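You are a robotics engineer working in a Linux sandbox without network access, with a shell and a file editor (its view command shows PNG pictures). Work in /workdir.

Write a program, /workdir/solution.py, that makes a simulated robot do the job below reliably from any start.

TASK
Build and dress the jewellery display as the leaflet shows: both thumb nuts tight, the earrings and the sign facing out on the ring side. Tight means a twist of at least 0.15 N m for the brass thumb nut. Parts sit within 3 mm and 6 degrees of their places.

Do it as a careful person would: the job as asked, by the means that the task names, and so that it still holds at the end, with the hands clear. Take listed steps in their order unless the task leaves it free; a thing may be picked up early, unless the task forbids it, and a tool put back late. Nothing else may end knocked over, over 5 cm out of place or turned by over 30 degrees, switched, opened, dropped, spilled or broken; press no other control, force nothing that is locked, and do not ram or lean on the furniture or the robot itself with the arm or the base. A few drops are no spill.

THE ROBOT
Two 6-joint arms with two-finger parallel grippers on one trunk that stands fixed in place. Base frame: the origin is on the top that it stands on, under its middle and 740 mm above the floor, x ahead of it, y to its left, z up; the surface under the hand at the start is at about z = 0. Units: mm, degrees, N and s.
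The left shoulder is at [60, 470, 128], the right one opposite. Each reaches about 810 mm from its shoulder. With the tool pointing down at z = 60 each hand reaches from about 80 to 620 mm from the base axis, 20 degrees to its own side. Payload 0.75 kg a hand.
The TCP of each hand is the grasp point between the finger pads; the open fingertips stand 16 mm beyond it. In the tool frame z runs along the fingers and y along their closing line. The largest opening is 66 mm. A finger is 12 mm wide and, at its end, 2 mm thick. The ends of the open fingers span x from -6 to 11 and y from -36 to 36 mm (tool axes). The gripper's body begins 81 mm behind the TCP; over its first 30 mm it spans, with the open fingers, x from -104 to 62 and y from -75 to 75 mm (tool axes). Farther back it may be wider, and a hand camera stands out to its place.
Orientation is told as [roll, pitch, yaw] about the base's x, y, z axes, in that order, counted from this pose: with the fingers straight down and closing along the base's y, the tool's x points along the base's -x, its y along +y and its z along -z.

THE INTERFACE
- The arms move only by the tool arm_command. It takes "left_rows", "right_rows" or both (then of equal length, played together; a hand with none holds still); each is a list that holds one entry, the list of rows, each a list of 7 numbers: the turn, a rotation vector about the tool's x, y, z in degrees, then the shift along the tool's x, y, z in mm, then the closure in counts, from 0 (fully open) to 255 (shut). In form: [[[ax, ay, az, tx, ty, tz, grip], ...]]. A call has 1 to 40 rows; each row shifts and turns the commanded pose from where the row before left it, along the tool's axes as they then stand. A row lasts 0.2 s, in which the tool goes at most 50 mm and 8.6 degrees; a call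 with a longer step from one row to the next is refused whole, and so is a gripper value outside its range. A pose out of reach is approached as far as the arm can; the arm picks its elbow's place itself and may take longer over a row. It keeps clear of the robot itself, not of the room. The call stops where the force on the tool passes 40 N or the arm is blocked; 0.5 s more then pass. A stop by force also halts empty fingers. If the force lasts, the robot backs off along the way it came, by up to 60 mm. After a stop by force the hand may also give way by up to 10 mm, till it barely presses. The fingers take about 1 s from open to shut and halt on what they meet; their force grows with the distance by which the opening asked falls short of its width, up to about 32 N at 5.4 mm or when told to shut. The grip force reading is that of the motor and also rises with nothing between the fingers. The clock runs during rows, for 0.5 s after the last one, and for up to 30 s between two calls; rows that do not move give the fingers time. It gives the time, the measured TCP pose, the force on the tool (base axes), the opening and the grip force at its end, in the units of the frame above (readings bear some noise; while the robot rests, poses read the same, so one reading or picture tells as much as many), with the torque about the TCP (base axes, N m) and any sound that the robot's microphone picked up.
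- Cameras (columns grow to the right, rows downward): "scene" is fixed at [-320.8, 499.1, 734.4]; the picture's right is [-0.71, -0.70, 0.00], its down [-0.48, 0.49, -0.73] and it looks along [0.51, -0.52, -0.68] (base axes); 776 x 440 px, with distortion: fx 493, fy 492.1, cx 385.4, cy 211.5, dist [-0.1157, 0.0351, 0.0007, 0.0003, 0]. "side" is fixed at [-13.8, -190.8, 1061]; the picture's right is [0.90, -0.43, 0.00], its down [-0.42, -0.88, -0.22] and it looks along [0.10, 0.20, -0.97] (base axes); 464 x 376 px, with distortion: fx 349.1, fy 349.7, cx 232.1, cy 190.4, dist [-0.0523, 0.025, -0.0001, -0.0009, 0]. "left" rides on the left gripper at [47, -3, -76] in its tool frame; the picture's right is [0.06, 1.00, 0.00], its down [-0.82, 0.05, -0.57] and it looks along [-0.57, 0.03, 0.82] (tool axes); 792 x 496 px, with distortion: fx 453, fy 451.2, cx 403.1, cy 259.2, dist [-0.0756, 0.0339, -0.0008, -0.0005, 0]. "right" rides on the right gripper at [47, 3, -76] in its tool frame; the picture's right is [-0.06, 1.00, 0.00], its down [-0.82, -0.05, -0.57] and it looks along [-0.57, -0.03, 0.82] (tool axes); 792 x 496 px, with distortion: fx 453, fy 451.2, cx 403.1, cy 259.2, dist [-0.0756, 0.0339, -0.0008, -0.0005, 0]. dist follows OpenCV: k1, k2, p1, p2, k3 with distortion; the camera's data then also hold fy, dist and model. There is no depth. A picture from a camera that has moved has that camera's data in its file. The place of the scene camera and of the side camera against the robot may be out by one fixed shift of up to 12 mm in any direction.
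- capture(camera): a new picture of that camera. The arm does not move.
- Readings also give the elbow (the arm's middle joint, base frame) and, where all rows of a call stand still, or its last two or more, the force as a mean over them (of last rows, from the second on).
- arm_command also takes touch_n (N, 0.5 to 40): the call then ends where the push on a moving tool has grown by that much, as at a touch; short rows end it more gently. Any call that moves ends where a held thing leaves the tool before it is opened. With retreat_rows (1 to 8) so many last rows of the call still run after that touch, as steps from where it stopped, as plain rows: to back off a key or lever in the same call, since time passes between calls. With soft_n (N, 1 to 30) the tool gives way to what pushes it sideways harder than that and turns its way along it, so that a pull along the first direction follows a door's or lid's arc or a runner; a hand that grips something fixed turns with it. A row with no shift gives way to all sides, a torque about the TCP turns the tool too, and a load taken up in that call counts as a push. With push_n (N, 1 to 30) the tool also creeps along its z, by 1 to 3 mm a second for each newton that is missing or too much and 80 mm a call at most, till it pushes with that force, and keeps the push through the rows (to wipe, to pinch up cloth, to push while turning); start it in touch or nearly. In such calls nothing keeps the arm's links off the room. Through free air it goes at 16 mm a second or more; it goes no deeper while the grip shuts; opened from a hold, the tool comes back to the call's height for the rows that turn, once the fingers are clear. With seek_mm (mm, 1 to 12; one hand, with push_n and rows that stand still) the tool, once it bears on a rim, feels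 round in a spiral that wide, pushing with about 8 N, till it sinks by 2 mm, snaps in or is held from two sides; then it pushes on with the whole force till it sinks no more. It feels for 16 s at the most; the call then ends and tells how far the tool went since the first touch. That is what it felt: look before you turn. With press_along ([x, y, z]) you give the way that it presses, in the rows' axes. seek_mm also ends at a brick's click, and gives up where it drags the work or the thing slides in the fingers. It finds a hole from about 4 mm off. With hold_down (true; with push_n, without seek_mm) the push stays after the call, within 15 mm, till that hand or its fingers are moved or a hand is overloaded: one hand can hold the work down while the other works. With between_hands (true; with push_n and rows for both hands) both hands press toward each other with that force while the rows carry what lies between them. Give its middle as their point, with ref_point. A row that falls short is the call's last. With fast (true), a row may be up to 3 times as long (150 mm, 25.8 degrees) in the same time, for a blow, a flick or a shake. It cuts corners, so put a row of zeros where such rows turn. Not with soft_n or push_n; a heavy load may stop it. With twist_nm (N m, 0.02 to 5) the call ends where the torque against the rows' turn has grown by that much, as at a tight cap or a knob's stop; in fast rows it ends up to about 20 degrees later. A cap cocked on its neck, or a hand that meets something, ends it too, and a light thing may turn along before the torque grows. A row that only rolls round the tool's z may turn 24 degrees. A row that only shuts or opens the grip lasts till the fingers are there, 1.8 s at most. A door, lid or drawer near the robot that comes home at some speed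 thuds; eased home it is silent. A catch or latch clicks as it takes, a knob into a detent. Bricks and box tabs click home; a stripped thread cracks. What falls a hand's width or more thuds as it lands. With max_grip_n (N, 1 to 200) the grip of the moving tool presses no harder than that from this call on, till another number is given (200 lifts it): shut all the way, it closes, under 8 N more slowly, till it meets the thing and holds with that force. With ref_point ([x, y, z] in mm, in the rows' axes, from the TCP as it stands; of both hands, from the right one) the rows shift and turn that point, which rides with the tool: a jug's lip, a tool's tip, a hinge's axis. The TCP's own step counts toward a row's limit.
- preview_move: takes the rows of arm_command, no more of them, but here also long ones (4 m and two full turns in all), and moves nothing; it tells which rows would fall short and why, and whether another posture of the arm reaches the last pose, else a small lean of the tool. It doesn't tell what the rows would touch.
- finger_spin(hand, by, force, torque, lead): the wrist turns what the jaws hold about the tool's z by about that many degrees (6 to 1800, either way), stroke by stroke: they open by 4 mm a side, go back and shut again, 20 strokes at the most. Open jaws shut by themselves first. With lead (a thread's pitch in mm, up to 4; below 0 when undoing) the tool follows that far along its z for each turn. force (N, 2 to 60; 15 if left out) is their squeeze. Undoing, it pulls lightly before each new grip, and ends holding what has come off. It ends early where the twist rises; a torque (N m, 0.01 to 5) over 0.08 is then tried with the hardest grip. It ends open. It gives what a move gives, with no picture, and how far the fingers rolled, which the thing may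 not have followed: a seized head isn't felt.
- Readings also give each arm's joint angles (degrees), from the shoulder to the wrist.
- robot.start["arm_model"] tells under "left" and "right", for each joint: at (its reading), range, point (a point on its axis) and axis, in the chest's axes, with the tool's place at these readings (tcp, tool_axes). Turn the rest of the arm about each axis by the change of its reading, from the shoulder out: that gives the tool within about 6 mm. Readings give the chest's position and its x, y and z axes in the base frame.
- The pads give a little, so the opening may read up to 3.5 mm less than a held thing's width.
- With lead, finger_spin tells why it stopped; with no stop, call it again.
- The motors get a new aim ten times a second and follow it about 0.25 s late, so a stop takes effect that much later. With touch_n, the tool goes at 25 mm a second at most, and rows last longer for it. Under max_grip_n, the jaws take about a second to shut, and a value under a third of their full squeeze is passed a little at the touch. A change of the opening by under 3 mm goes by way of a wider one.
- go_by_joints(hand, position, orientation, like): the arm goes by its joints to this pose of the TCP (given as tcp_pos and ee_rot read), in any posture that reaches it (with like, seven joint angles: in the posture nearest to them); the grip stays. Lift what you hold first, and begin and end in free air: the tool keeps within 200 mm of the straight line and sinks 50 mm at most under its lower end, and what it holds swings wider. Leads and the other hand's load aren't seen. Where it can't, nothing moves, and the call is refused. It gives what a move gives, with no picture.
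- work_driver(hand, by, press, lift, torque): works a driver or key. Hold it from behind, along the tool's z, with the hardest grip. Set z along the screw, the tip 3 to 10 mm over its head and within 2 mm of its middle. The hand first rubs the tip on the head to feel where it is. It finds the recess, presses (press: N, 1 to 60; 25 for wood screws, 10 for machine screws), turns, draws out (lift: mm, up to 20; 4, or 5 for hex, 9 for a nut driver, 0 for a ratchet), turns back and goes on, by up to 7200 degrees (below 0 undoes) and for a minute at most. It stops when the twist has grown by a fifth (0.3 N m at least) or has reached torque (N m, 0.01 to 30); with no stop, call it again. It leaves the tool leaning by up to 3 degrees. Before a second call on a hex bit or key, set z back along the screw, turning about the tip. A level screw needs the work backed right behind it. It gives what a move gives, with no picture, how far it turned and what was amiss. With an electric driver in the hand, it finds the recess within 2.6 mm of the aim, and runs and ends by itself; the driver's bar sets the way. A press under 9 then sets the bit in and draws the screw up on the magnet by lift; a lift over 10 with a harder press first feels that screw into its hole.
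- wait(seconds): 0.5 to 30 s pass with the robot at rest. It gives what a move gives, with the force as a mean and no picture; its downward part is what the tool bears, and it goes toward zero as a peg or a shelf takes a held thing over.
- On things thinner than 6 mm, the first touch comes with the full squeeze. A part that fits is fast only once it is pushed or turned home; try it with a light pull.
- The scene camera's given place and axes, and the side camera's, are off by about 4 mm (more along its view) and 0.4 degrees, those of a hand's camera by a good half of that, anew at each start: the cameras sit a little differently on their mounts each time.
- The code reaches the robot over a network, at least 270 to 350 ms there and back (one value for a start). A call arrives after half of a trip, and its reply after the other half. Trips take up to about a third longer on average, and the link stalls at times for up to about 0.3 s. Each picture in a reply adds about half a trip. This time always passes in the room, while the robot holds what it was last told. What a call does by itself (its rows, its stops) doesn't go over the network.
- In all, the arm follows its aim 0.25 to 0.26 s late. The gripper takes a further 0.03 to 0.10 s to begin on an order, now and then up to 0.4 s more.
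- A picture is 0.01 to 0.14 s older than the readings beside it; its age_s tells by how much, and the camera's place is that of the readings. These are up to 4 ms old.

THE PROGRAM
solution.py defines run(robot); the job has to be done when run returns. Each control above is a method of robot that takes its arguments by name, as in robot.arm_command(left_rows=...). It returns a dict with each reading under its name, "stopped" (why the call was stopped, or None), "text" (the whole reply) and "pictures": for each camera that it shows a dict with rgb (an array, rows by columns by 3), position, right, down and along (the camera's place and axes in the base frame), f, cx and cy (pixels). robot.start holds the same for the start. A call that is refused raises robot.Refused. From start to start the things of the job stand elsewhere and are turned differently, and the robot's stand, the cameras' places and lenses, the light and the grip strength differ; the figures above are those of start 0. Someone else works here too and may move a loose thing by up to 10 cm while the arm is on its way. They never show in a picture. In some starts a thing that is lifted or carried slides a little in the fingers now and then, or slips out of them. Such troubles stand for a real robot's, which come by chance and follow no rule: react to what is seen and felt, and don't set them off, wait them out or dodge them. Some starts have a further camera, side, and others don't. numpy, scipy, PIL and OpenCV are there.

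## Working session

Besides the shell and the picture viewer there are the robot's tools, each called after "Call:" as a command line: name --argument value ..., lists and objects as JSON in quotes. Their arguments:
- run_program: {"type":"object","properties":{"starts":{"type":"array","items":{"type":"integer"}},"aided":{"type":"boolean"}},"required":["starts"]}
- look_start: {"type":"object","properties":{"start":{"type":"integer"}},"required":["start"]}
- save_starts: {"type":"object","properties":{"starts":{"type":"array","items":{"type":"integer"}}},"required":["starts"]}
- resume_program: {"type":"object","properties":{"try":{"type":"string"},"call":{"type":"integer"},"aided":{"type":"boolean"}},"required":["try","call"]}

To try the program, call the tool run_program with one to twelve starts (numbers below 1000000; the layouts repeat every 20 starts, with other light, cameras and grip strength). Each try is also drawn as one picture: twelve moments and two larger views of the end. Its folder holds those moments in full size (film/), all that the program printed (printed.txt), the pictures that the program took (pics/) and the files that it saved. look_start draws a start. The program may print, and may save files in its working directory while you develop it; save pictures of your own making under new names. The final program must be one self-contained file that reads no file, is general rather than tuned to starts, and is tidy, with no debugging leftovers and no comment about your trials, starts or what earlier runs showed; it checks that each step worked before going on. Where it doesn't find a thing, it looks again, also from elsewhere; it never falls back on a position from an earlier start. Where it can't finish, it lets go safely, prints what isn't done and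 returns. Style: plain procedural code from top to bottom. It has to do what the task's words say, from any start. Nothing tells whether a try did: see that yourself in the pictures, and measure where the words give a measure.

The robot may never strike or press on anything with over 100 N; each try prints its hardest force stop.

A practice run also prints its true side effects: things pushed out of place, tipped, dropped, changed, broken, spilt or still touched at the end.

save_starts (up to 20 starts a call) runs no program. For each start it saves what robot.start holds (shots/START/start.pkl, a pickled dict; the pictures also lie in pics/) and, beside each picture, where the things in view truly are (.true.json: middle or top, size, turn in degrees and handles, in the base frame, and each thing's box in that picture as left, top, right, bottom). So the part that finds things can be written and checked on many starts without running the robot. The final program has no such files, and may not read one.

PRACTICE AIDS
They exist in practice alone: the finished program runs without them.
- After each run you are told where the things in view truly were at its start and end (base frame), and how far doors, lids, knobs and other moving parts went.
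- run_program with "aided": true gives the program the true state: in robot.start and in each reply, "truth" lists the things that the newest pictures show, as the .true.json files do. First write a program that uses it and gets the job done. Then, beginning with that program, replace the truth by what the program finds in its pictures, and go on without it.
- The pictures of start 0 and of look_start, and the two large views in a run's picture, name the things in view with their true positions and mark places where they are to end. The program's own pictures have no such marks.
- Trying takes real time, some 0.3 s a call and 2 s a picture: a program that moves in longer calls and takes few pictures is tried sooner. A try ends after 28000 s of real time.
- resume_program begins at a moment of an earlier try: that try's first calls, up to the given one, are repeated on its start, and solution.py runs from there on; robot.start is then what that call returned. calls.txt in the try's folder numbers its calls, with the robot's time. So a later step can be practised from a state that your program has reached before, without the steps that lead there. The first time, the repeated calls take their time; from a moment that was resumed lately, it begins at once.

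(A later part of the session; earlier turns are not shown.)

```bash
cd /workdir; cat src/i_job.py; cat src/g_grips.py
```

```text
# ---------------------------------------------------------------------------
# The job
# ---------------------------------------------------------------------------

def clear_hands():
    """Put back what is held, open the fingers and draw both hands away."""
    for hand in JOB.hands:
        if hand.held:
            put_back(hand)
        elif hand.closure > closure_for(10):
            set_fingers(hand, closure_for(hand.width + 24))
    for hand in sorted(JOB.hands, key=lambda one: -one.pose[2, 3]):
        stand_back(hand)
        set_fingers(hand, 0)


def persist(step, *arguments):
    """Do a step; when it goes wrong, clear the hands, see where everything is now and try it in another posture."""
    for hand in JOB.hands:
        hand.mishaps = []
    for attempt in range(6):
        try:
            if attempt:
                clear_hands()
                for hand in JOB.hands:
                    take_charge(hand)
                if JOB.base in JOB.things:
                    take_stock()
            return step(*arguments)
        except (Trouble, ValueError, JOB.robot.Refused) as trouble:     # a search with no result gives a ValueError
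            log("TROUBLE", trouble, traceback.format_exc() * (type(trouble) is not Trouble))
            snapshot("trouble")
            JOB.troubles += 1
            if attempt == 5 or JOB.troubles > 12:
                raise Trouble(str(trouble)) from trouble
            print("Trying again:", trouble)
            for hand in JOB.hands:
                hand.mishaps.append(hand.joints)


def occupant(seat):
    return next((thing for thing in JOB.things if thing.on is seat), None)


def fill_next(wanted):
    """Fill the first empty seat that the arms can reach. A part that sits askew in it is set in anew."""
    loose = [thing for thing in JOB.things if all(thing.on is not seat for _, seat in wanted)]
    empty = [(kind, seat) for kind, seat in wanted if not occupant(seat)]
    for kind, seat in empty:
        parts = [part for part in loose if part.kind == kind]
        askew = [part for part in parts if norm((world(part) - world(seat))[:3, 3]) < 20]
        for nut in [part for part in parts if kind == "nut" and (part in askew or toppled(part))]:
            for taking, leaving in plan_righting(nut):
                pick_up(nut, taking)
                set_down(nut, leaving)
        moves, part = min(((plan_moves(part, seat), part) for part in askew or parts), key=lambda p: cost_of(p[0]))
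        if cost_of(moves) < np.inf:
            move_part(part, moves)
            snapshot("installed")
            return
        if kind == "shelf" and part.on is None:
            drag_clear(part)
    if empty:
        raise Trouble("no hand could bring the %s to its place" % empty[0][0])


def install(wanted):
    """Fill seats, each given as (kind of part, seat); give the parts set in."""
    while not all(occupant(seat) for _, seat in wanted):
        persist(fill_next, wanted)
    return [occupant(seat) for _, seat in wanted]


def fetch_out(part, wanted):
    """Move a part to an open spot if it would be harder to reach once the wanted ones stand in their seats."""
    present, now = JOB.things, ways_at(part, place_of(part))
    JOB.things = present + [make_thing("planned", kind, world(seat)) for kind, seat in wanted]
    later, spots = ways_at(part, place_of(part)), stations(part)
    JOB.things = present
    log("fetch", part.name, min(way.cost for way in later), min(way.cost for way in now))
    if min(way.cost for way in later) > min(way.cost for way in now) + 4 and spots:
        moves = [move_aside(part, spots)]
        if cost_of(moves) < np.inf:
            move_part(part, moves)


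def name_cards():
    """Look at the earrings in the rack, from one place after another, till it is clear which card is which."""
    cards = [thing for thing in JOB.things if thing.kind in CARDS]
    targets = [world(card)[:3, 3] + [0, 0, 26] for card in cards]
    views = [Record(hand=hand, joints=joints) for hand in JOB.hands for joints in
             viewpoints(hand, targets, (170, 320), (15, 65), 20000, [rest_posture(other_hand(hand))], 75)[:200]]
    for view in views:
        camera = imagined_picture(view.hand, view.joints)
        camera.screens += JOB.things
        view.shares = np.array([earrings_in_view(card, camera)[1].mean() for card in cards])
    pictures, shares = [], np.zeros(len(cards))
    for _ in range(5):
        view = views.pop(np.argmax([np.sqrt(shares + view.shares).sum() for view in views]))
        log("card view", view.hand.name, view.shares, view.joints, len(views))
        stand_back(other_hand(view.hand))
        travel(view.hand, view.joints)
        pictures += measure([view.hand], carriers(cards[0]))[0]
        confirm(carriers(cards[0]), pictures[-1:])
        stones, shares = stones_of(cards, pictures), shares + view.shares
        if stones:
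            for card, stone in zip(cards, stones):
                card.name, card.kind, card.shape = stone, stone, SHAPES[stone]
            return
    raise Trouble("the earring cards can't be told apart")


def straighten(cards):
    """Stand the cards upright in their slots, and see that they stay so and are in the leaflet's order."""
    leaning = cards
    for _ in range(4):
        for card in leaning:
            stand_upright(card)
        watch_with_both(cards[1])
        pictures, _ = measure(JOB.hands, cards + landmarks(cards[1].on))
        log("leans", *[lean(card.pose) for card in cards])
        confirm(cards, pictures)
        if stones_of(cards, pictures) not in (CARDS, None):
            raise Trouble("the earring cards aren't in the leaflet's order")
        leaning = [card for card in cards if lean(card.pose) > 3.5]
        if not leaning:
            return
    raise Trouble("the %s keeps leaning" % leaning[0].kind)


def build(undone):
    """Go through the leaflet's steps, striking each off the list when it is done."""
    for hand in JOB.hands:
        take_charge(hand)
    base = JOB.base
    find_leaflet(first_pictures())
    JOB.things.append(JOB.leaflet)
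    persist(calibrate, base)
    JOB.things.append(base)
    persist(take_stock)

    cones = install([("cone", make_seat(base, shift(*at, 19), 7)) for at in HOLES])
    undone.remove("cones")
    install([(stone, make_seat(cone, shift(z=12), 42)) for stone, cone in zip(RINGS, cones)])
    undone.remove("rings")
    install([("sign", make_seat(base, shift(*SIGN_SLOT, 16), 10))])
    undone.remove("sign")

    frame = [("post", make_seat(base, shift(*at, 10), 16)) for at in SOCKETS]
    frame.append(("shelf", make_seat(base, shift(0, SOCKETS[0][1], 10 + POST_BODY), 24)))
    for nut in [thing for thing in JOB.things if thing.kind == "nut"]:
        persist(fetch_out, nut, frame)
    for post in install(frame[:2]):
        persist(draw_near, post)
    posts = install(frame[:2])              # anew, should the pull have unseated one
    undone.remove("posts")
    shelf, = install(frame[2:])
    undone.remove("shelf")
    nuts = install([("nut", make_seat(post, shift(z=NUT_START), 2)) for post in posts])
    undone.remove("nuts")
    for nut in nuts:
        persist(tighten, nut, [])
        snapshot("installed")
    undone.remove("tightening the nuts")

    persist(name_cards)
    slots = [make_seat(shelf, shift(x, 0, 6), 10) for x in CARD_SLOTS]
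    for stone in CARDS:
        JOB.slots[stone] += slots
    cards = install(list(zip(CARDS, slots)))
    undone.remove("earring cards")
    persist(straighten, cards)
    undone.remove("straightening the cards")


def run(robot):
    set_up(robot)
    undone = ["cones", "rings", "sign", "posts", "shelf", "nuts", "tightening the nuts", "earring cards",
              "straightening the cards", "clearing the hands"]
    try:
        build(undone)
    except (Trouble, robot.Refused) as trouble:
        print("Giving up:", trouble)
    for _ in range(3):
        try:
            clear_hands()
            undone.remove("clearing the hands")
            break
        except (Trouble, ValueError, robot.Refused) as trouble:
            print("While clearing the hands:", trouble)
    print("Not done: " + ", ".join(undone) if undone else "The display is built and dressed.")


# ---------------------------------------------------------------------------
# Choosing grips
# ---------------------------------------------------------------------------

def make_hold(width, height, symmetry, half=0):
    """A part's width between the fingers, the height of the pinch, the turn that leaves it alike, its half length."""
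    return Record(width=width, height=height, turns=turn(Z, np.arange(0.0, 360, symmetry)),
                  sides=(0, 180) if symmetry == 360 else (0,), ends=[[-half, 0, 0], [half, 0, 0]])


HOLDS = {
    "cone": make_hold(16, 22, 15), "sign": make_hold(3, 33, 360, 35), "post": make_hold(20, 55, 90, 10),
    "shelf": make_hold(36, 6.5, 180, 112), "shelf top": make_hold(0, 22, 15), "nut": make_hold(25, 7.5, 15),
    **{stone: make_hold(24.6, 5, 15) for stone in RINGS}, **{stone: make_hold(1.6, 55, 360, 23) for stone in CARDS},
}
PADS = [PINCH[:3, 3]]


def grip_on(kind, side=0, tilt=0):
    """A tool pose, in a part's frame, by which the part can be held. A slanting tool takes the sign near its corner."""
    aside = np.interp(tilt, [-30, -18, 18, 30], [-1, 0, 0, 1]) if kind == "sign" else 0
    return turn(Z, side) @ shift(22 * aside, 0, HOLDS[kind].height + 3 * abs(aside)) @ turn(Y, tilt) @ DOWN @ inv(PINCH)


def headroom(part):
    """How far a part reaches above the spot at which it is pinched."""
    return part.shape.corners[:, 2].max() - HOLDS[part.kind].height


def standoff(part):
    """How far the tool backs off till the fingers are clear of the part."""
    return headroom(part) + 35 + 25 * (part.kind in RINGS)


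def carriers(node):
    return [thing for thing in JOB.things if rides_on(node.on, thing)]


def toppled(part):
    return lean(world(part)) > 45


def place_of(part):
    return part.on or make_seat(None, part.pose, 0)


def best_way(hand, grip, part, seat):
    """How awkward it is to take or leave a part at a seat with this grip, with the best turn and opening for it."""
    hold, way = HOLDS[part.kind], Record(hand=hand, grip=grip, seat=seat, cost=np.inf)
    poses = world(seat) @ hold.turns @ grip
    if poses[:, 2, 2].min() > -0.4:
        return way
    joints = arm_joints(hand, np.array([poses, shift(z=seat.depth + 8) @ poses,
                                        within_reach(hand, poses @ shift(z=-standoff(part)))]))
    margin = joint_margin(hand, joints).min(0)
    able = np.flatnonzero((margin > 2) & (np.ptp(joints, axis=0).max(1) < 50))
    for spare in (24, 10) if len(able) else ():
        opening, posture = hold.width + spare, joints[0, able]
        room = clearance(hand, posture, opening, skip=[part, *carriers(seat)], floor=-20).clip(0.1, 30)
        gaps = clearance(hand, joints[:, able].reshape(-1, 6), opening, skip=[part]).reshape(3, -1).min(0)
        costs = 40 / margin[able] + 60 / room + 120 / spare + (posture[:, 3] / 50) ** 2
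        costs += sum(20 * np.exp(-(norm(posture - mishap, axis=1) / 45) ** 2) for mishap in hand.mishaps)
        costs[(gaps <= 0) | (room < 1.5)] = np.inf
        if costs.min() < way.cost:
            way.cost, way.turn, way.opening = costs.min(), hold.turns[able[costs.argmin()]], opening
    way.cost += ((180 - lean(grip)) / 20) ** 2
    return way


def ways_at(part, seat, tilts=None):
    tilts = tilts or (range(30, 103, 6) if toppled(part) else range(-48, 49, 3 if part.kind == "sign" else 6))
    return [best_way(hand, grip_on(part.kind, side, tilt), part, seat)
            for hand, side, tilt in product(JOB.hands, HOLDS[part.kind].sides, tilts)]


def easiest_way(part):
    way = min(ways_at(part, place_of(part)), key=lambda one: one.cost)
    if way.cost == np.inf:
        raise Trouble("no hand reaches the %s" % part.kind)
    return way


def cost_of(moves):
    return sum(way.cost for move in moves for way in move)


def best_move(takings, leavings):
    return min(zip(takings, leavings), key=lambda move: cost_of([move]))


def open_spots(part, stance):
    """Seats on the table with room around them for a part in that stance; the handiest come first."""
    ends = np.linspace(*part.shape.corners[[0, -1]] * [0, 0, 1] if toppled(part) else HOLDS[part.kind].ends, 7)
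    poses = shift(*TABLE_SPOTS[:, :2].T) @ stance
    room = np.min([gaps_to(thing, carry(poses, ends)).min(1) for thing in JOB.things if thing is not part], 0)
    costs = norm(TABLE_SPOTS[:, :2] - [220, 0], axis=1) - 4 * room.clip(max=70)
    return [make_seat(None, poses[k], 0) for k in np.argsort(costs) if room[k] > 40]


def stations(part):
    """Free seats where a part can be left for a new grip: slots for cards, else open spots of the table."""
    if part.kind in JOB.slots:
        free = [slot for slot in JOB.slots[part.kind] if all(
            thing is part or norm((world(thing) - world(slot))[:3, 3]) > 4 for thing in JOB.things)]
        return [make_seat(slot.on, slot.pose @ turn(Z, angle), slot.depth) for slot in free for angle in (0, 180)]
    stance = turn(Z, 180) @ LYING[part.kind] if toppled(part) else turn(Z, heading(JOB.base.pose))
    return open_spots(part, stance)[:24:3]


def move_aside(part, spots):
    """The easiest move that brings the part to one of the spots."""
    takings = ways_at(part, place_of(part))
    return min((best_move(takings, ways_at(part, spot)) for spot in spots), key=lambda move: cost_of([move]))


def plan_moves(part, seat):
    """The easiest moves, each a way to take the part and a way to leave it, that bring it to the seat."""
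    takings, leavings = ways_at(part, place_of(part)), ways_at(part, seat)
    plans = [[best_move(takings, leavings)]]
    if cost_of(plans[0]) > 70:
        stops = [ways_at(part, station) for station in stations(part)]
        for between in *permutations(stops, 1), *permutations(stops, 2):
            plans.append(list(map(best_move, [takings, *between], [*between, leavings])))
    return min(plans, key=cost_of)


def plan_righting(nut):
    """The easiest moves, well clear of the trunk, that stand a nut on the table. Each can give it a quarter turn."""
    lying = turn(Z, JOB.random.uniform(0, 360, len(TABLE_SPOTS))) @ LYING["nut"]
    goals, on_side, on_cap = ([seat for seat in open_spots(nut, stance) if seat.pose[0, 3] > 120][:most:step]
                              for stance, most, step in ((np.eye(4), 96, 12), (lying, 96, 4), (ON_ITS_CAP, 9, 3)))
    seats = [place_of(nut), *goals, *on_side, *on_cap]
    ways = [ways_at(nut, seat, range(-180, 180, 6)) for seat in seats]
    costs, previous = dijkstra([[cost_of([best_move(takings, leavings)]) for leavings in ways] for takings in ways],
                               indices=0, return_predecessors=True)
    moves, stop = [], 1 + costs[1:1 + len(goals)].argmin()
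    while previous[stop] >= 0:
        moves.insert(0, best_move(ways[previous[stop]], ways[stop]))
        stop = previous[stop]
    log("righting", [(a.hand.name, round(a.cost), round(b.cost), round(180 - lean(a.grip)), round(lean(b.seat.pose)), b.seat.pose[:2, 3].round().tolist()) for a, b in moves].__repr__())
    return moves
```

Call:
run_program --starts '[3036,3037,3038,3039,3040,3041,3042,3043,3044,3045,3046,3054]'

```text
start 3036: the program ran to its end; ended at 1696 s after 793 calls; force stops 0; side effects: none; picture: runs/050_start3036/film.png
truly, at the start (base frame, mm): display base middle [342.0, -9.0, 13.0], turned -90.0 degrees; square post middle [428.0, 233.0, 60.0], turned -98.0 degrees; square post middle [458.0, -143.0, 60.0], turned -77.0 degrees; slotted shelf middle [236.0, 27.0, 8.0], turned -88.0 degrees; ring cone middle [474.0, 262.0, 27.0], turned -57.0 degrees; jade ring middle [518.0, 348.0, 5.0], turned -9.0 degrees; ring cone middle [336.0, 380.0, 27.0], turned -178.0 degrees; amber ring middle [368.0, 253.0, 5.0], turned 82.0 degrees; ring cone middle [143.0, 22.0, 27.0], turned -31.0 degrees; amethyst ring middle [183.0, -132.0, 5.0], turned 72.0 degrees; turquoise earring card middle [282.0, -322.0, 41.0], turned -81.0 degrees; carnelian earring card middle [338.0, -227.0, 41.0], turned -81.0 degrees; lapis earring card middle [269.0, -239.0, 41.0], turned -81.0 degrees; small sign middle [351.0, -311.0, 31.0], turned -81.0 degrees; brass thumb nut middle [171.0, 177.0, 8.0], turned -111.0 degrees; brass thumb nut middle [443.0, -298.0, 8.0], turned -99.0 degrees
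truly, at the end (base frame, mm): display base middle [338.0, -15.0, 13.0], turned -93.0 degrees; square post middle [380.0, 96.0, 70.0], turned 175.0 degrees; square post middle [369.0, -128.0, 70.0], turned -5.0 degrees; slotted shelf middle [375.0, -16.0, 113.0], turned -93.0 degrees; ring cone middle [304.0, -23.0, 46.0], turned 12.0 degrees; jade ring middle [311.0, 86.0, 36.0], turned 155.0 degrees; ring cone middle [307.0, 32.0, 46.0], turned 104.0 degrees; amber ring middle [308.0, 31.0, 36.0], turned -48.0 degrees; ring cone middle [309.0, 87.0, 46.0], turned 104.0 degrees; amethyst ring middle [304.0, -23.0, 36.0], turned -81.0 degrees; turquoise earring card middle [374.0, 41.0, 144.0], turned -93.0 degrees; carnelian earring card middle [371.0, -16.0, 144.0], turned -93.0 degrees; lapis earring card middle [368.0, -72.0, 144.0], turned -93.0 degrees; small sign middle [301.0, -94.0, 39.0], turned -93.0 degrees; brass thumb nut middle [380.0, 96.0, 129.0], turned 37.0 degrees; brass thumb nut middle [369.0, -128.0, 129.0], turned 136.0 degrees
The display is built and dressed.

start 3037: the program ran to its end; ended at 1862 s after 898 calls; force stops 0; side effects: none; picture: runs/050_start3037/film.png
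truly, at the start (base frame, mm): display base middle [439.0, -34.0, 13.0], turned -83.0 degrees; square post middle [461.0, 147.0, 60.0], turned -118.0 degrees; square post middle [368.0, -243.0, 60.0], turned -60.0 degrees; slotted shelf middle [216.0, -121.0, 8.0], turned -36.0 degrees; ring cone middle [399.0, 324.0, 27.0], turned -174.0 degrees; jade ring middle [316.0, 228.0, 5.0], turned 118.0 degrees; ring cone middle [288.0, 130.0, 27.0], turned 40.0 degrees; amber ring middle [420.0, 198.0, 5.0], turned -176.0 degrees; ring cone middle [152.0, 264.0, 27.0], turned 31.0 degrees; amethyst ring middle [226.0, 79.0, 5.0], turned 156.0 degrees; turquoise earring card middle [245.0, -425.0, 41.0], turned -55.0 degrees; carnelian earring card middle [255.0, -316.0, 41.0], turned -55.0 degrees; lapis earring card middle [197.0, -355.0, 41.0], turned -55.0 degrees; small sign middle [302.0, -386.0, 31.0], turned -55.0 degrees; brass thumb nut middle [468.0, 243.0, 8.0], turned 89.0 degrees; brass thumb nut middle [434.0, -286.0, 8.0], turned 164.0 degrees
truly, at the end (base frame, mm): display base middle [436.0, -38.0, 13.0], turned -85.0 degrees; square post middle [461.0, 77.0, 70.0], turned -176.0 degrees; square post middle [482.0, -146.0, 70.0], turned -177.0 degrees; slotted shelf middle [472.0, -34.0, 113.0], turned -85.0 degrees; ring cone middle [393.0, 58.0, 46.0], turned -2.0 degrees; jade ring middle [394.0, 58.0, 36.0], turned -160.0 degrees; ring cone middle [398.0, 4.0, 46.0], turned 117.0 degrees; amber ring middle [399.0, 3.0, 36.0], turned -173.0 degrees; ring cone middle [403.0, -50.0, 46.0], turned 131.0 degrees; amethyst ring middle [403.0, -49.0, 36.0], turned 143.0 degrees; turquoise earring card middle [463.0, 22.0, 144.0], turned -85.0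 degrees; carnelian earring card middle [468.0, -35.0, 144.0], turned -85.0 degrees; lapis earring card middle [473.0, -90.0, 144.0], turned -85.0 degrees; small sign middle [410.0, -122.0, 39.0], turned -85.0 degrees; brass thumb nut middle [461.0, 77.0, 129.0], turned -43.0 degrees; brass thumb nut middle [482.0, -146.0, 129.0], turned -67.0 degrees
The display is built and dressed.

start 3038: the program ran to its end; ended at 1643 s after 780 calls; force stops 0; side effects: none; picture: runs/050_start3038/film.png
truly, at the start (base frame, mm): display base middle [427.0, 6.0, 13.0], turned -98.0 degrees; square post middle [446.0, 206.0, 60.0], turned -57.0 degrees; square post middle [473.0, -180.0, 60.0], turned -121.0 degrees; slotted shelf middle [157.0, -1.0, 8.0], turned 83.0 degrees; ring cone middle [485.0, 303.0, 27.0], turned -2.0 degrees; jade ring middle [305.0, 60.0, 5.0], turned 17.0 degrees; ring cone middle [303.0, 183.0, 27.0], turned 90.0 degrees; amber ring middle [578.0, 359.0, 5.0], turned 160.0 degrees; ring cone middle [231.0, 301.0, 27.0], turned -98.0 degrees; amethyst ring middle [397.0, 226.0, 5.0], turned -62.0 degrees; turquoise earring card middle [259.0, -320.0, 41.0], turned -76.0 degrees; carnelian earring card middle [306.0, -220.0, 41.0], turned -76.0 degrees; lapis earring card middle [238.0, -238.0, 41.0], turned -76.0 degrees; small sign middle [326.0, -303.0, 31.0], turned -76.0 degrees; brass thumb nut middle [240.0, 134.0, 8.0], turned -126.0 degrees; brass thumb nut middle [404.0, -175.0, 8.0], turned 5.0 degrees
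truly, at the end (base frame, mm): display base middle [424.0, 4.0, 13.0], turned -99.0 degrees; square post middle [476.0, 110.0, 70.0], turned -11.0 degrees; square post middle [442.0, -112.0, 70.0], turned -101.0 degrees; slotted shelf middle [459.0, -1.0, 113.0], turned 81.0 degrees; ring cone middle [397.0, 54.0, 46.0], turned -42.0 degrees; jade ring middle [407.0, 108.0, 36.0], turned 101.0 degrees; ring cone middle [406.0, 108.0, 46.0], turned 3.0 degrees; amber ring middle [398.0, 54.0, 36.0], turned 57.0 degrees; ring cone middle [389.0, -1.0, 46.0], turned 87.0 degrees; amethyst ring middle [390.0, -1.0, 36.0], turned 174.0 degrees; turquoise earring card middle [464.0, 56.0, 144.0], turned -99.0 degrees; carnelian earring card middle [456.0, 0.0, 144.0], turned -99.0 degrees; lapis earring card middle [448.0, -55.0, 144.0], turned -99.0 degrees; small sign middle [378.0, -71.0, 39.0], turned -99.0 degrees; brass thumb nut middle [476.0, 110.0, 129.0], turned 75.0 degrees; brass thumb nut middle [442.0, -112.0, 129.0], turned -19.0 degrees
The display is built and dressed.

start 3039: the program ran to its end; ended at 1774 s after 833 calls; force stops 0; side effects: none; picture: runs/050_start3039/film.png
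truly, at the start (base frame, mm): display base middle [352.0, 22.0, 13.0], turned 88.0 degrees; square post middle [436.0, 229.0, 60.0], turned -81.0 degrees; square post middle [380.0, -229.0, 60.0], turned -72.0 degrees; slotted shelf middle [180.0, -35.0, 8.0], turned 92.0 degrees; ring cone middle [280.0, 427.0, 27.0], turned 66.0 degrees; jade ring middle [505.0, 356.0, 5.0], turned -178.0 degrees; ring cone middle [97.0, 243.0, 27.0], turned 101.0 degrees; amber ring middle [330.0, 390.0, 5.0], turned 45.0 degrees; ring cone middle [218.0, 170.0, 27.0], turned -29.0 degrees; amethyst ring middle [337.0, 282.0, 5.0], turned -73.0 degrees; turquoise earring card middle [198.0, -315.0, 41.0], turned -112.0 degrees; carnelian earring card middle [295.0, -263.0, 41.0], turned -112.0 degrees; lapis earring card middle [230.0, -236.0, 41.0], turned -112.0 degrees; small sign middle [262.0, -341.0, 31.0], turned -112.0 degrees; brass thumb nut middle [279.0, 229.0, 8.0], turned 90.0 degrees; brass thumb nut middle [453.0, -58.0, 8.0], turned -162.0 degrees
truly, at the end (base frame, mm): display base middle [351.0, 22.0, 13.0], turned 88.0 degrees; square post middle [319.0, 136.0, 70.0], turned 176.0 degrees; square post middle [312.0, -88.0, 70.0], turned -94.0 degrees; slotted shelf middle [315.0, 23.0, 113.0], turned 88.0 degrees; ring cone middle [386.0, 31.0, 46.0], turned 170.0 degrees; jade ring middle [382.0, -80.0, 36.0], turned 36.0 degrees; ring cone middle [384.0, -24.0, 46.0], turned -85.0 degrees; amber ring middle [384.0, -25.0, 36.0], turned 151.0 degrees; ring cone middle [382.0, -79.0, 46.0], turned 73.0 degrees; amethyst ring middle [386.0, 30.0, 36.0], turned 77.0 degrees; turquoise earring card middle [316.0, -33.0, 144.0], turned 88.0 degrees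; carnelian earring card middle [319.0, 24.0, 144.0], turned 88.0 degrees; lapis earring card middle [320.0, 80.0, 144.0], turned 88.0 degrees; small sign middle [389.0, 103.0, 39.0], turned 88.0 degrees; brass thumb nut middle [312.0, -88.0, 129.0], turned 129.0 degrees; brass thumb nut middle [319.0, 136.0, 129.0], turned 167.0 degrees
The display is built and dressed.

start 3040: the program ran to its end; ended at 2072 s after 954 calls; force stops 0; side effects: none; picture: runs/050_start3040/film.png
truly, at the start (base frame, mm): display base middle [301.0, 7.0, 13.0], turned -87.0 degrees; square post middle [340.0, 192.0, 60.0], turned -112.0 degrees; square post middle [401.0, -83.0, 60.0], turned -86.0 degrees; slotted shelf middle [195.0, 10.0, 8.0], turned -90.0 degrees; ring cone middle [67.0, 201.0, 27.0], turned 112.0 degrees; jade ring middle [331.0, 302.0, 5.0], turned 113.0 degrees; ring cone middle [452.0, 305.0, 27.0], turned -19.0 degrees; amber ring middle [110.0, 149.0, 5.0], turned -56.0 degrees; ring cone middle [277.0, 214.0, 27.0], turned -17.0 degrees; amethyst ring middle [126.0, 332.0, 5.0], turned 100.0 degrees; turquoise earring card middle [172.0, -377.0, 41.0], turned -89.0 degrees; carnelian earring card middle [241.0, -291.0, 41.0], turned -89.0 degrees; lapis earring card middle [171.0, -292.0, 41.0], turned -89.0 degrees; small sign middle [241.0, -376.0, 31.0], turned -89.0 degrees; brass thumb nut middle [95.0, -6.0, 8.0], turned 79.0 degrees; brass thumb nut middle [17.0, -293.0, 8.0], turned -147.0 degrees
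truly, at the end (base frame, mm): display base middle [296.0, 0.0, 13.0], turned -91.0 degrees; square post middle [334.0, 111.0, 70.0], turned -93.0 degrees; square post middle [330.0, -113.0, 70.0], turned -93.0 degrees; slotted shelf middle [333.0, 0.0, 113.0], turned -91.0 degrees; ring cone middle [263.0, 45.0, 46.0], turned 110.0 degrees; jade ring middle [265.0, 100.0, 36.0], turned 68.0 degrees; ring cone middle [264.0, 100.0, 46.0], turned 67.0 degrees; amber ring middle [264.0, 45.0, 36.0], turned -76.0 degrees; ring cone middle [262.0, -10.0, 46.0], turned 40.0 degrees; amethyst ring middle [263.0, -10.0, 36.0], turned 20.0 degrees; turquoise earring card middle [330.0, 56.0, 144.0], turned -91.0 degrees; carnelian earring card middle [330.0, 0.0, 144.0], turned -91.0 degrees; lapis earring card middle [328.0, -56.0, 144.0], turned -91.0 degrees; small sign middle [261.0, -81.0, 39.0], turned -91.0 degrees; brass thumb nut middle [334.0, 111.0, 129.0], turned -175.0 degrees; brass thumb nut middle [330.0, -113.0, 129.0], turned -8.0 degrees
The display is built and dressed.

start 3041: the program ran to its end; ended at 1728 s after 813 calls; force stops 0; side effects: none; picture: runs/050_start3041/film.png
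truly, at the start (base frame, mm): display base middle [407.0, 16.0, 13.0], turned -89.0 degrees; square post middle [433.0, 180.0, 60.0], turned -89.0 degrees; square post middle [419.0, -199.0, 60.0], turned -58.0 degrees; slotted shelf middle [127.0, -95.0, 8.0], turned 73.0 degrees; ring cone middle [246.0, 87.0, 27.0], turned 142.0 degrees; jade ring middle [516.0, 60.0, 5.0], turned 12.0 degrees; ring cone middle [189.0, 143.0, 27.0], turned -51.0 degrees; amber ring middle [230.0, 341.0, 5.0], turned -128.0 degrees; ring cone middle [324.0, 260.0, 27.0], turned 157.0 degrees; amethyst ring middle [461.0, 396.0, 5.0], turned -109.0 degrees; turquoise earring card middle [388.0, -405.0, 41.0], turned -64.0 degrees; carnelian earring card middle [413.0, -298.0, 41.0], turned -64.0 degrees; lapis earring card middle [350.0, -329.0, 41.0], turned -64.0 degrees; small sign middle [450.0, -374.0, 31.0], turned -64.0 degrees; brass thumb nut middle [286.0, 151.0, 8.0], turned 141.0 degrees; brass thumb nut middle [524.0, -246.0, 8.0], turned -99.0 degrees
truly, at the end (base frame, mm): display base middle [403.0, 14.0, 13.0], turned -91.0 degrees; square post middle [441.0, 126.0, 70.0], turned -93.0 degrees; square post middle [438.0, -99.0, 70.0], turned -93.0 degrees; slotted shelf middle [440.0, 14.0, 113.0], turned 89.0 degrees; ring cone middle [371.0, 114.0, 46.0], turned -21.0 degrees; jade ring middle [371.0, 114.0, 36.0], turned 113.0 degrees; ring cone middle [370.0, 60.0, 46.0], turned 42.0 degrees; amber ring middle [371.0, 59.0, 36.0], turned -43.0 degrees; ring cone middle [370.0, 4.0, 46.0], turned -9.0 degrees; amethyst ring middle [370.0, 3.0, 36.0], turned -76.0 degrees; turquoise earring card middle [437.0, 69.0, 144.0], turned -91.0 degrees; carnelian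 earring card middle [437.0, 14.0, 144.0], turned -91.0 degrees; lapis earring card middle [436.0, -42.0, 144.0], turned -91.0 degrees; small sign middle [369.0, -67.0, 39.0], turned -91.0 degrees; brass thumb nut middle [441.0, 126.0, 129.0], turned -9.0 degrees; brass thumb nut middle [438.0, -99.0, 129.0], turned -105.0 degrees
The display is built and dressed.

start 3042: the program ran to its end; ended at 1770 s after 826 calls; force stops 0; side effects: none; picture: runs/050_start3042/film.png
truly, at the start (base frame, mm): display base middle [288.0, 8.0, 13.0], turned -97.0 degrees; square post middle [304.0, 198.0, 60.0], turned -66.0 degrees; square post middle [381.0, -205.0, 60.0], turned -63.0 degrees; slotted shelf middle [118.0, -117.0, 8.0], turned -94.0 degrees; ring cone middle [120.0, 112.0, 27.0], turned 107.0 degrees; jade ring middle [246.0, 336.0, 5.0], turned -72.0 degrees; ring cone middle [88.0, 284.0, 27.0], turned -144.0 degrees; amber ring middle [181.0, 286.0, 5.0], turned -160.0 degrees; ring cone middle [407.0, 302.0, 27.0], turned -35.0 degrees; amethyst ring middle [405.0, -54.0, 5.0], turned -132.0 degrees; turquoise earring card middle [228.0, -273.0, 41.0], turned -107.0 degrees; carnelian earring card middle [320.0, -213.0, 41.0], turned -107.0 degrees; lapis earring card middle [253.0, -192.0, 41.0], turned -107.0 degrees; small sign middle [294.0, -294.0, 31.0], turned -107.0 degrees; brass thumb nut middle [253.0, 216.0, 8.0], turned -70.0 degrees; brass thumb nut middle [204.0, -387.0, 8.0], turned -93.0 degrees
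truly, at the end (base frame, mm): display base middle [287.0, 5.0, 13.0], turned -98.0 degrees; square post middle [339.0, 111.0, 70.0], turned 80.0 degrees; square post middle [307.0, -111.0, 70.0], turned 80.0 degrees; slotted shelf middle [323.0, 0.0, 113.0], turned -98.0 degrees; ring cone middle [268.0, 108.0, 46.0], turned 130.0 degrees; jade ring middle [269.0, 108.0, 36.0], turned -141.0 degrees; ring cone middle [253.0, 0.0, 46.0], turned 148.0 degrees; amber ring middle [260.0, 54.0, 36.0], turned 161.0 degrees; ring cone middle [260.0, 54.0, 46.0], turned -146.0 degrees; amethyst ring middle [254.0, 0.0, 36.0], turned 116.0 degrees; turquoise earring card middle [328.0, 57.0, 144.0], turned -98.0 degrees; carnelian earring card middle [320.0, 1.0, 144.0], turned -98.0 degrees; lapis earring card middle [312.0, -55.0, 144.0], turned -98.0 degrees; small sign middle [242.0, -71.0, 39.0], turned -98.0 degrees; brass thumb nut middle [339.0, 111.0, 129.0], turned 83.0 degrees; brass thumb nut middle [307.0, -111.0, 129.0], turned 119.0 degrees
The display is built and dressed.

start 3043: the program ran to its end; ended at 1791 s after 819 calls; force stops 0; side effects: none; picture: runs/050_start3043/film.png
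truly, at the start (base frame, mm): display base middle [344.0, -38.0, 13.0], turned -103.0 degrees; square post middle [439.0, 205.0, 60.0], turned -96.0 degrees; square post middle [417.0, -220.0, 60.0], turned -125.0 degrees; slotted shelf middle [155.0, -96.0, 8.0], turned -82.0 degrees; ring cone middle [407.0, 140.0, 27.0], turned 95.0 degrees; jade ring middle [300.0, 189.0, 5.0], turned -92.0 degrees; ring cone middle [487.0, 22.0, 27.0], turned -35.0 degrees; amber ring middle [273.0, 398.0, 5.0], turned 19.0 degrees; ring cone middle [290.0, 325.0, 27.0], turned -7.0 degrees; amethyst ring middle [493.0, 139.0, 5.0], turned 27.0 degrees; turquoise earring card middle [304.0, -372.0, 41.0], turned -90.0 degrees; carnelian earring card middle [374.0, -287.0, 41.0], turned -90.0 degrees; lapis earring card middle [304.0, -287.0, 41.0], turned -90.0 degrees; small sign middle [373.0, -372.0, 31.0], turned -90.0 degrees; brass thumb nut middle [321.0, 271.0, 8.0], turned 131.0 degrees; brass thumb nut middle [468.0, -294.0, 8.0], turned -27.0 degrees
truly, at the end (base frame, mm): display base middle [338.0, -49.0, 13.0], turned -107.0 degrees; square post middle [405.0, 47.0, 70.0], turned -109.0 degrees; square post middle [339.0, -167.0, 70.0], turned -108.0 degrees; slotted shelf middle [373.0, -60.0, 113.0], turned -107.0 degrees; ring cone middle [319.0, 3.0, 46.0], turned 45.0 degrees; jade ring middle [336.0, 55.0, 36.0], turned 14.0 degrees; ring cone middle [303.0, -49.0, 46.0], turned -94.0 degrees; amber ring middle [319.0, 2.0, 36.0], turned 149.0 degrees; ring cone middle [335.0, 56.0, 46.0], turned -160.0 degrees; amethyst ring middle [303.0, -50.0, 36.0], turned 6.0 degrees; turquoise earring card middle [387.0, -5.0, 144.0], turned -107.0 degrees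; carnelian earring card middle [369.0, -60.0, 144.0], turned -107.0 degrees; lapis earring card middle [353.0, -113.0, 144.0], turned -107.0 degrees; small sign middle [282.0, -117.0, 39.0], turned -107.0 degrees; brass thumb nut middle [405.0, 46.0, 129.0], turned -114.0 degrees; brass thumb nut middle [339.0, -167.0, 129.0], turned 92.0 degrees
The display is built and dressed.

start 3044: the program ran to its end; ended at 1852 s after 836 calls; force stops 0; side effects: none; picture: runs/050_start3044/film.png
truly, at the start (base frame, mm): display base middle [387.0, -59.0, 13.0], turned -90.0 degrees; square post middle [499.0, 187.0, 60.0], turned -94.0 degrees; square post middle [390.0, -288.0, 60.0], turned -104.0 degrees; slotted shelf middle [220.0, -98.0, 8.0], turned 90.0 degrees; ring cone middle [486.0, 64.0, 27.0], turned -112.0 degrees; jade ring middle [213.0, 86.0, 5.0], turned 18.0 degrees; ring cone middle [368.0, 374.0, 27.0], turned -165.0 degrees; amber ring middle [132.0, 268.0, 5.0], turned 20.0 degrees; ring cone middle [147.0, -6.0, 27.0], turned 30.0 degrees; amethyst ring middle [433.0, 191.0, 5.0], turned -79.0 degrees; turquoise earring card middle [241.0, -374.0, 41.0], turned -105.0 degrees; carnelian earring card middle [331.0, -309.0, 41.0], turned -105.0 degrees; lapis earring card middle [263.0, -291.0, 41.0], turned -105.0 degrees; small sign middle [308.0, -391.0, 31.0], turned -105.0 degrees; brass thumb nut middle [429.0, 137.0, 8.0], turned 9.0 degrees; brass thumb nut middle [286.0, -144.0, 8.0], turned 128.0 degrees
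truly, at the end (base frame, mm): display base middle [383.0, -59.0, 13.0], turned -90.0 degrees; square post middle [419.0, 53.0, 70.0], turned 178.0 degrees; square post middle [419.0, -171.0, 70.0], turned 178.0 degrees; slotted shelf middle [419.0, -59.0, 113.0], turned -90.0 degrees; ring cone middle [349.0, -70.0, 46.0], turned 144.0 degrees; jade ring middle [348.0, 41.0, 36.0], turned 165.0 degrees; ring cone middle [349.0, 40.0, 46.0], turned -77.0 degrees; amber ring middle [348.0, -15.0, 36.0], turned -179.0 degrees; ring cone middle [349.0, -14.0, 46.0], turned 0.0 degrees; amethyst ring middle [349.0, -71.0, 36.0], turned -108.0 degrees; turquoise earring card middle [415.0, -3.0, 144.0], turned -90.0 degrees; carnelian earring card middle [416.0, -59.0, 144.0], turned -90.0 degrees; lapis earring card middle [416.0, -114.0, 144.0], turned -90.0 degrees; small sign middle [349.0, -140.0, 39.0], turned -90.0 degrees; brass thumb nut middle [419.0, 53.0, 129.0], turned 28.0 degrees; brass thumb nut middle [419.0, -171.0, 129.0], turned -156.0 degrees
The display is built and dressed.

start 3045: the program ran to its end; ended at 1801 s after 855 calls; force stops 0; side effects: none; picture: runs/050_start3045/film.png
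truly, at the start (base frame, mm): display base middle [380.0, 30.0, 13.0], turned -97.0 degrees; square post middle [446.0, 247.0, 60.0], turned -120.0 degrees; square post middle [418.0, -159.0, 60.0], turned -94.0 degrees; slotted shelf middle [240.0, 20.0, 8.0], turned -86.0 degrees; ring cone middle [175.0, 229.0, 27.0], turned -163.0 degrees; jade ring middle [375.0, 229.0, 5.0], turned -46.0 degrees; ring cone middle [442.0, 325.0, 27.0], turned -27.0 degrees; amber ring middle [288.0, 323.0, 5.0], turned 14.0 degrees; ring cone middle [253.0, 192.0, 27.0], turned -8.0 degrees; amethyst ring middle [265.0, 243.0, 5.0], turned 121.0 degrees; turquoise earring card middle [299.0, -377.0, 41.0], turned -85.0 degrees; carnelian earring card middle [362.0, -287.0, 41.0], turned -85.0 degrees; lapis earring card middle [292.0, -293.0, 41.0], turned -85.0 degrees; small sign middle [368.0, -371.0, 31.0], turned -85.0 degrees; brass thumb nut middle [150.0, 25.0, 8.0], turned -126.0 degrees; brass thumb nut middle [550.0, -249.0, 8.0], turned -108.0 degrees
truly, at the end (base frame, mm): display base middle [377.0, 27.0, 13.0], turned -99.0 degrees; square post middle [430.0, 133.0, 70.0], turned -101.0 degrees; square post middle [396.0, -89.0, 70.0], turned -11.0 degrees; slotted shelf middle [413.0, 22.0, 113.0], turned -99.0 degrees; ring cone middle [342.0, 23.0, 46.0], turned -71.0 degrees; jade ring middle [360.0, 131.0, 36.0], turned 157.0 degrees; ring cone middle [350.0, 76.0, 46.0], turned 164.0 degrees; amber ring middle [350.0, 76.0, 36.0], turned -54.0 degrees; ring cone middle [359.0, 131.0, 46.0], turned -92.0 degrees; amethyst ring middle [342.0, 23.0, 36.0], turned 8.0 degrees; turquoise earring card middle [419.0, 78.0, 144.0], turned -99.0 degrees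; carnelian earring card middle [410.0, 23.0, 144.0], turned -99.0 degrees; lapis earring card middle [401.0, -32.0, 144.0], turned -99.0 degrees; small sign middle [332.0, -48.0, 39.0], turned -99.0 degrees; brass thumb nut middle [430.0, 133.0, 129.0], turned -104.0 degrees; brass thumb nut middle [396.0, -89.0, 129.0], turned -102.0 degrees
Trying again: the amethyst isn't where it was expected
The display is built and dressed.

start 3046: the program ran to its end; ended at 1712 s after 806 calls; force stops 0; side effects: none; picture: runs/050_start3046/film.png
truly, at the start (base frame, mm): display base middle [415.0, 10.0, 13.0], turned -90.0 degrees; square post middle [423.0, 235.0, 60.0], turned -99.0 degrees; square post middle [458.0, -241.0, 60.0], turned -64.0 degrees; slotted shelf middle [268.0, -32.0, 8.0], turned 92.0 degrees; ring cone middle [129.0, 220.0, 27.0], turned 116.0 degrees; jade ring middle [291.0, 145.0, 5.0], turned 113.0 degrees; ring cone middle [494.0, 315.0, 27.0], turned -100.0 degrees; amber ring middle [475.0, 240.0, 5.0], turned 6.0 degrees; ring cone middle [341.0, 187.0, 27.0], turned 179.0 degrees; amethyst ring middle [308.0, 232.0, 5.0], turned 120.0 degrees; carnelian earring card middle [335.0, -221.0, 41.0], turned -92.0 degrees; small sign middle [330.0, -305.0, 31.0], turned -92.0 degrees; brass thumb nut middle [317.0, 303.0, 8.0], turned -96.0 degrees; brass thumb nut middle [404.0, -307.0, 8.0], turned 101.0 degrees; card stock block middle [297.0, -266.0, 9.0], turned -92.0 degrees; leaflet middle [632.0, 63.0, 133.0], turned -88.0 degrees
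truly, at the end (base frame, mm): display base middle [412.0, 9.0, 13.0], turned -91.0 degrees; square post middle [450.0, 120.0, 70.0], turned -93.0 degrees; square post middle [445.0, -104.0, 70.0], turned -93.0 degrees; slotted shelf middle [448.0, 8.0, 113.0], turned 89.0 degrees; ring cone middle [378.0, -1.0, 46.0], turned -32.0 degrees; jade ring middle [379.0, 109.0, 36.0], turned 155.0 degrees; ring cone middle [379.0, 54.0, 46.0], turned 141.0 degrees; amber ring middle [379.0, 53.0, 36.0], turned 51.0 degrees; ring cone middle [380.0, 109.0, 46.0], turned 80.0 degrees; amethyst ring middle [379.0, -1.0, 36.0], turned -168.0 degrees; turquoise earring card middle [446.0, 65.0, 144.0], turned -91.0 degrees; carnelian earring card middle [445.0, 8.0, 144.0], turned -91.0 degrees; lapis earring card middle [444.0, -47.0, 144.0], turned -91.0 degrees; small sign middle [376.0, -73.0, 39.0], turned -91.0 degrees; brass thumb nut middle [450.0, 120.0, 129.0], turned 6.0 degrees; brass thumb nut middle [445.0, -104.0, 129.0], turned -21.0 degrees
The display is built and dressed.

start 3054: the program ran to its end; ended at 1834 s after 880 calls; force stops 0; side effects: none; picture: runs/050_start3054/film.png
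truly, at the start (base frame, mm): display base middle [294.0, 54.0, 13.0], turned -91.0 degrees; square post middle [349.0, 258.0, 60.0], turned -57.0 degrees; square post middle [393.0, -206.0, 60.0], turned -96.0 degrees; slotted shelf middle [190.0, -15.0, 8.0], turned -91.0 degrees; ring cone middle [85.0, -41.0, 27.0], turned -5.0 degrees; jade ring middle [273.0, 343.0, 5.0], turned -57.0 degrees; ring cone middle [178.0, 154.0, 27.0], turned 92.0 degrees; amber ring middle [428.0, 284.0, 5.0], turned 124.0 degrees; ring cone middle [203.0, 378.0, 27.0], turned -69.0 degrees; amethyst ring middle [103.0, 284.0, 5.0], turned -37.0 degrees; turquoise earring card middle [191.0, -365.0, 41.0], turned -61.0 degrees; carnelian earring card middle [212.0, -257.0, 41.0], turned -61.0 degrees; lapis earring card middle [151.0, -290.0, 41.0], turned -61.0 degrees; small sign middle [252.0, -332.0, 31.0], turned -61.0 degrees; brass thumb nut middle [202.0, 285.0, 8.0], turned -65.0 degrees; brass thumb nut middle [494.0, -272.0, 8.0], turned 35.0 degrees
truly, at the end (base frame, mm): display base middle [292.0, 49.0, 13.0], turned -93.0 degrees; square post middle [333.0, 158.0, 70.0], turned 85.0 degrees; square post middle [322.0, -65.0, 70.0], turned -94.0 degrees; slotted shelf middle [328.0, 47.0, 113.0], turned -93.0 degrees; ring cone middle [258.0, 40.0, 46.0], turned -77.0 degrees; jade ring middle [264.0, 150.0, 36.0], turned -146.0 degrees; ring cone middle [263.0, 150.0, 46.0], turned 79.0 degrees; amber ring middle [260.0, 94.0, 36.0], turned -28.0 degrees; ring cone middle [260.0, 95.0, 46.0], turned -177.0 degrees; amethyst ring middle [259.0, 40.0, 36.0], turned -81.0 degrees; turquoise earring card middle [328.0, 103.0, 144.0], turned -93.0 degrees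; carnelian earring card middle [325.0, 48.0, 144.0], turned -93.0 degrees; lapis earring card middle [322.0, -8.0, 144.0], turned -93.0 degrees; small sign middle [253.0, -32.0, 39.0], turned -93.0 degrees; brass thumb nut middle [333.0, 158.0, 129.0], turned -110.0 degrees; brass thumb nut middle [322.0, -65.0, 129.0], turned 39.0 degrees
The display is built and dressed.
```

```bash
cd /workdir; ls runs/050_start3044 | head -20; cat dev/fin.py | head -60
```

```text
calls.txt
film
film.png
pics
printed.txt
solution.py
# fin.py RUN...: last true pose of each part, relative to the base
import sys,pickle,glob,numpy as np
def replies(run):
    f=open(run+'/replies.pkl','rb')
    while True:
        try: yield pickle.load(f)
        except EOFError: return
if __name__=='__main__':
  for run in sorted(sum([glob.glob('/workdir/runs/'+a+'*') for a in sys.argv[1:]],[])):
    last={}
    for name,r in replies(run):
        for t in r.get('truth') or []:
            last[t['name']]=t
    B=last['display base'];a=np.radians(B['yaw']);R=np.array([[np.cos(a),np.sin(a),0],[-np.sin(a),np.cos(a),0],[0,0,1]])
    s=run.split('_')[-1]+': '
    for n,t in last.items():
        if any(k in n for k in('card','sign','shelf','ring ','post')) or n.endswith('ring'):
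            c=R@(np.array(t['centre'])-[*B['centre'][:2],0])
            s+='%s(%.0f %.0f %.0f|%d) '%(n.split()[0][:4],*c,t['tilt'])
    print(s)
  print(last['lapis earring card'],last['brass thumb nut'])
```

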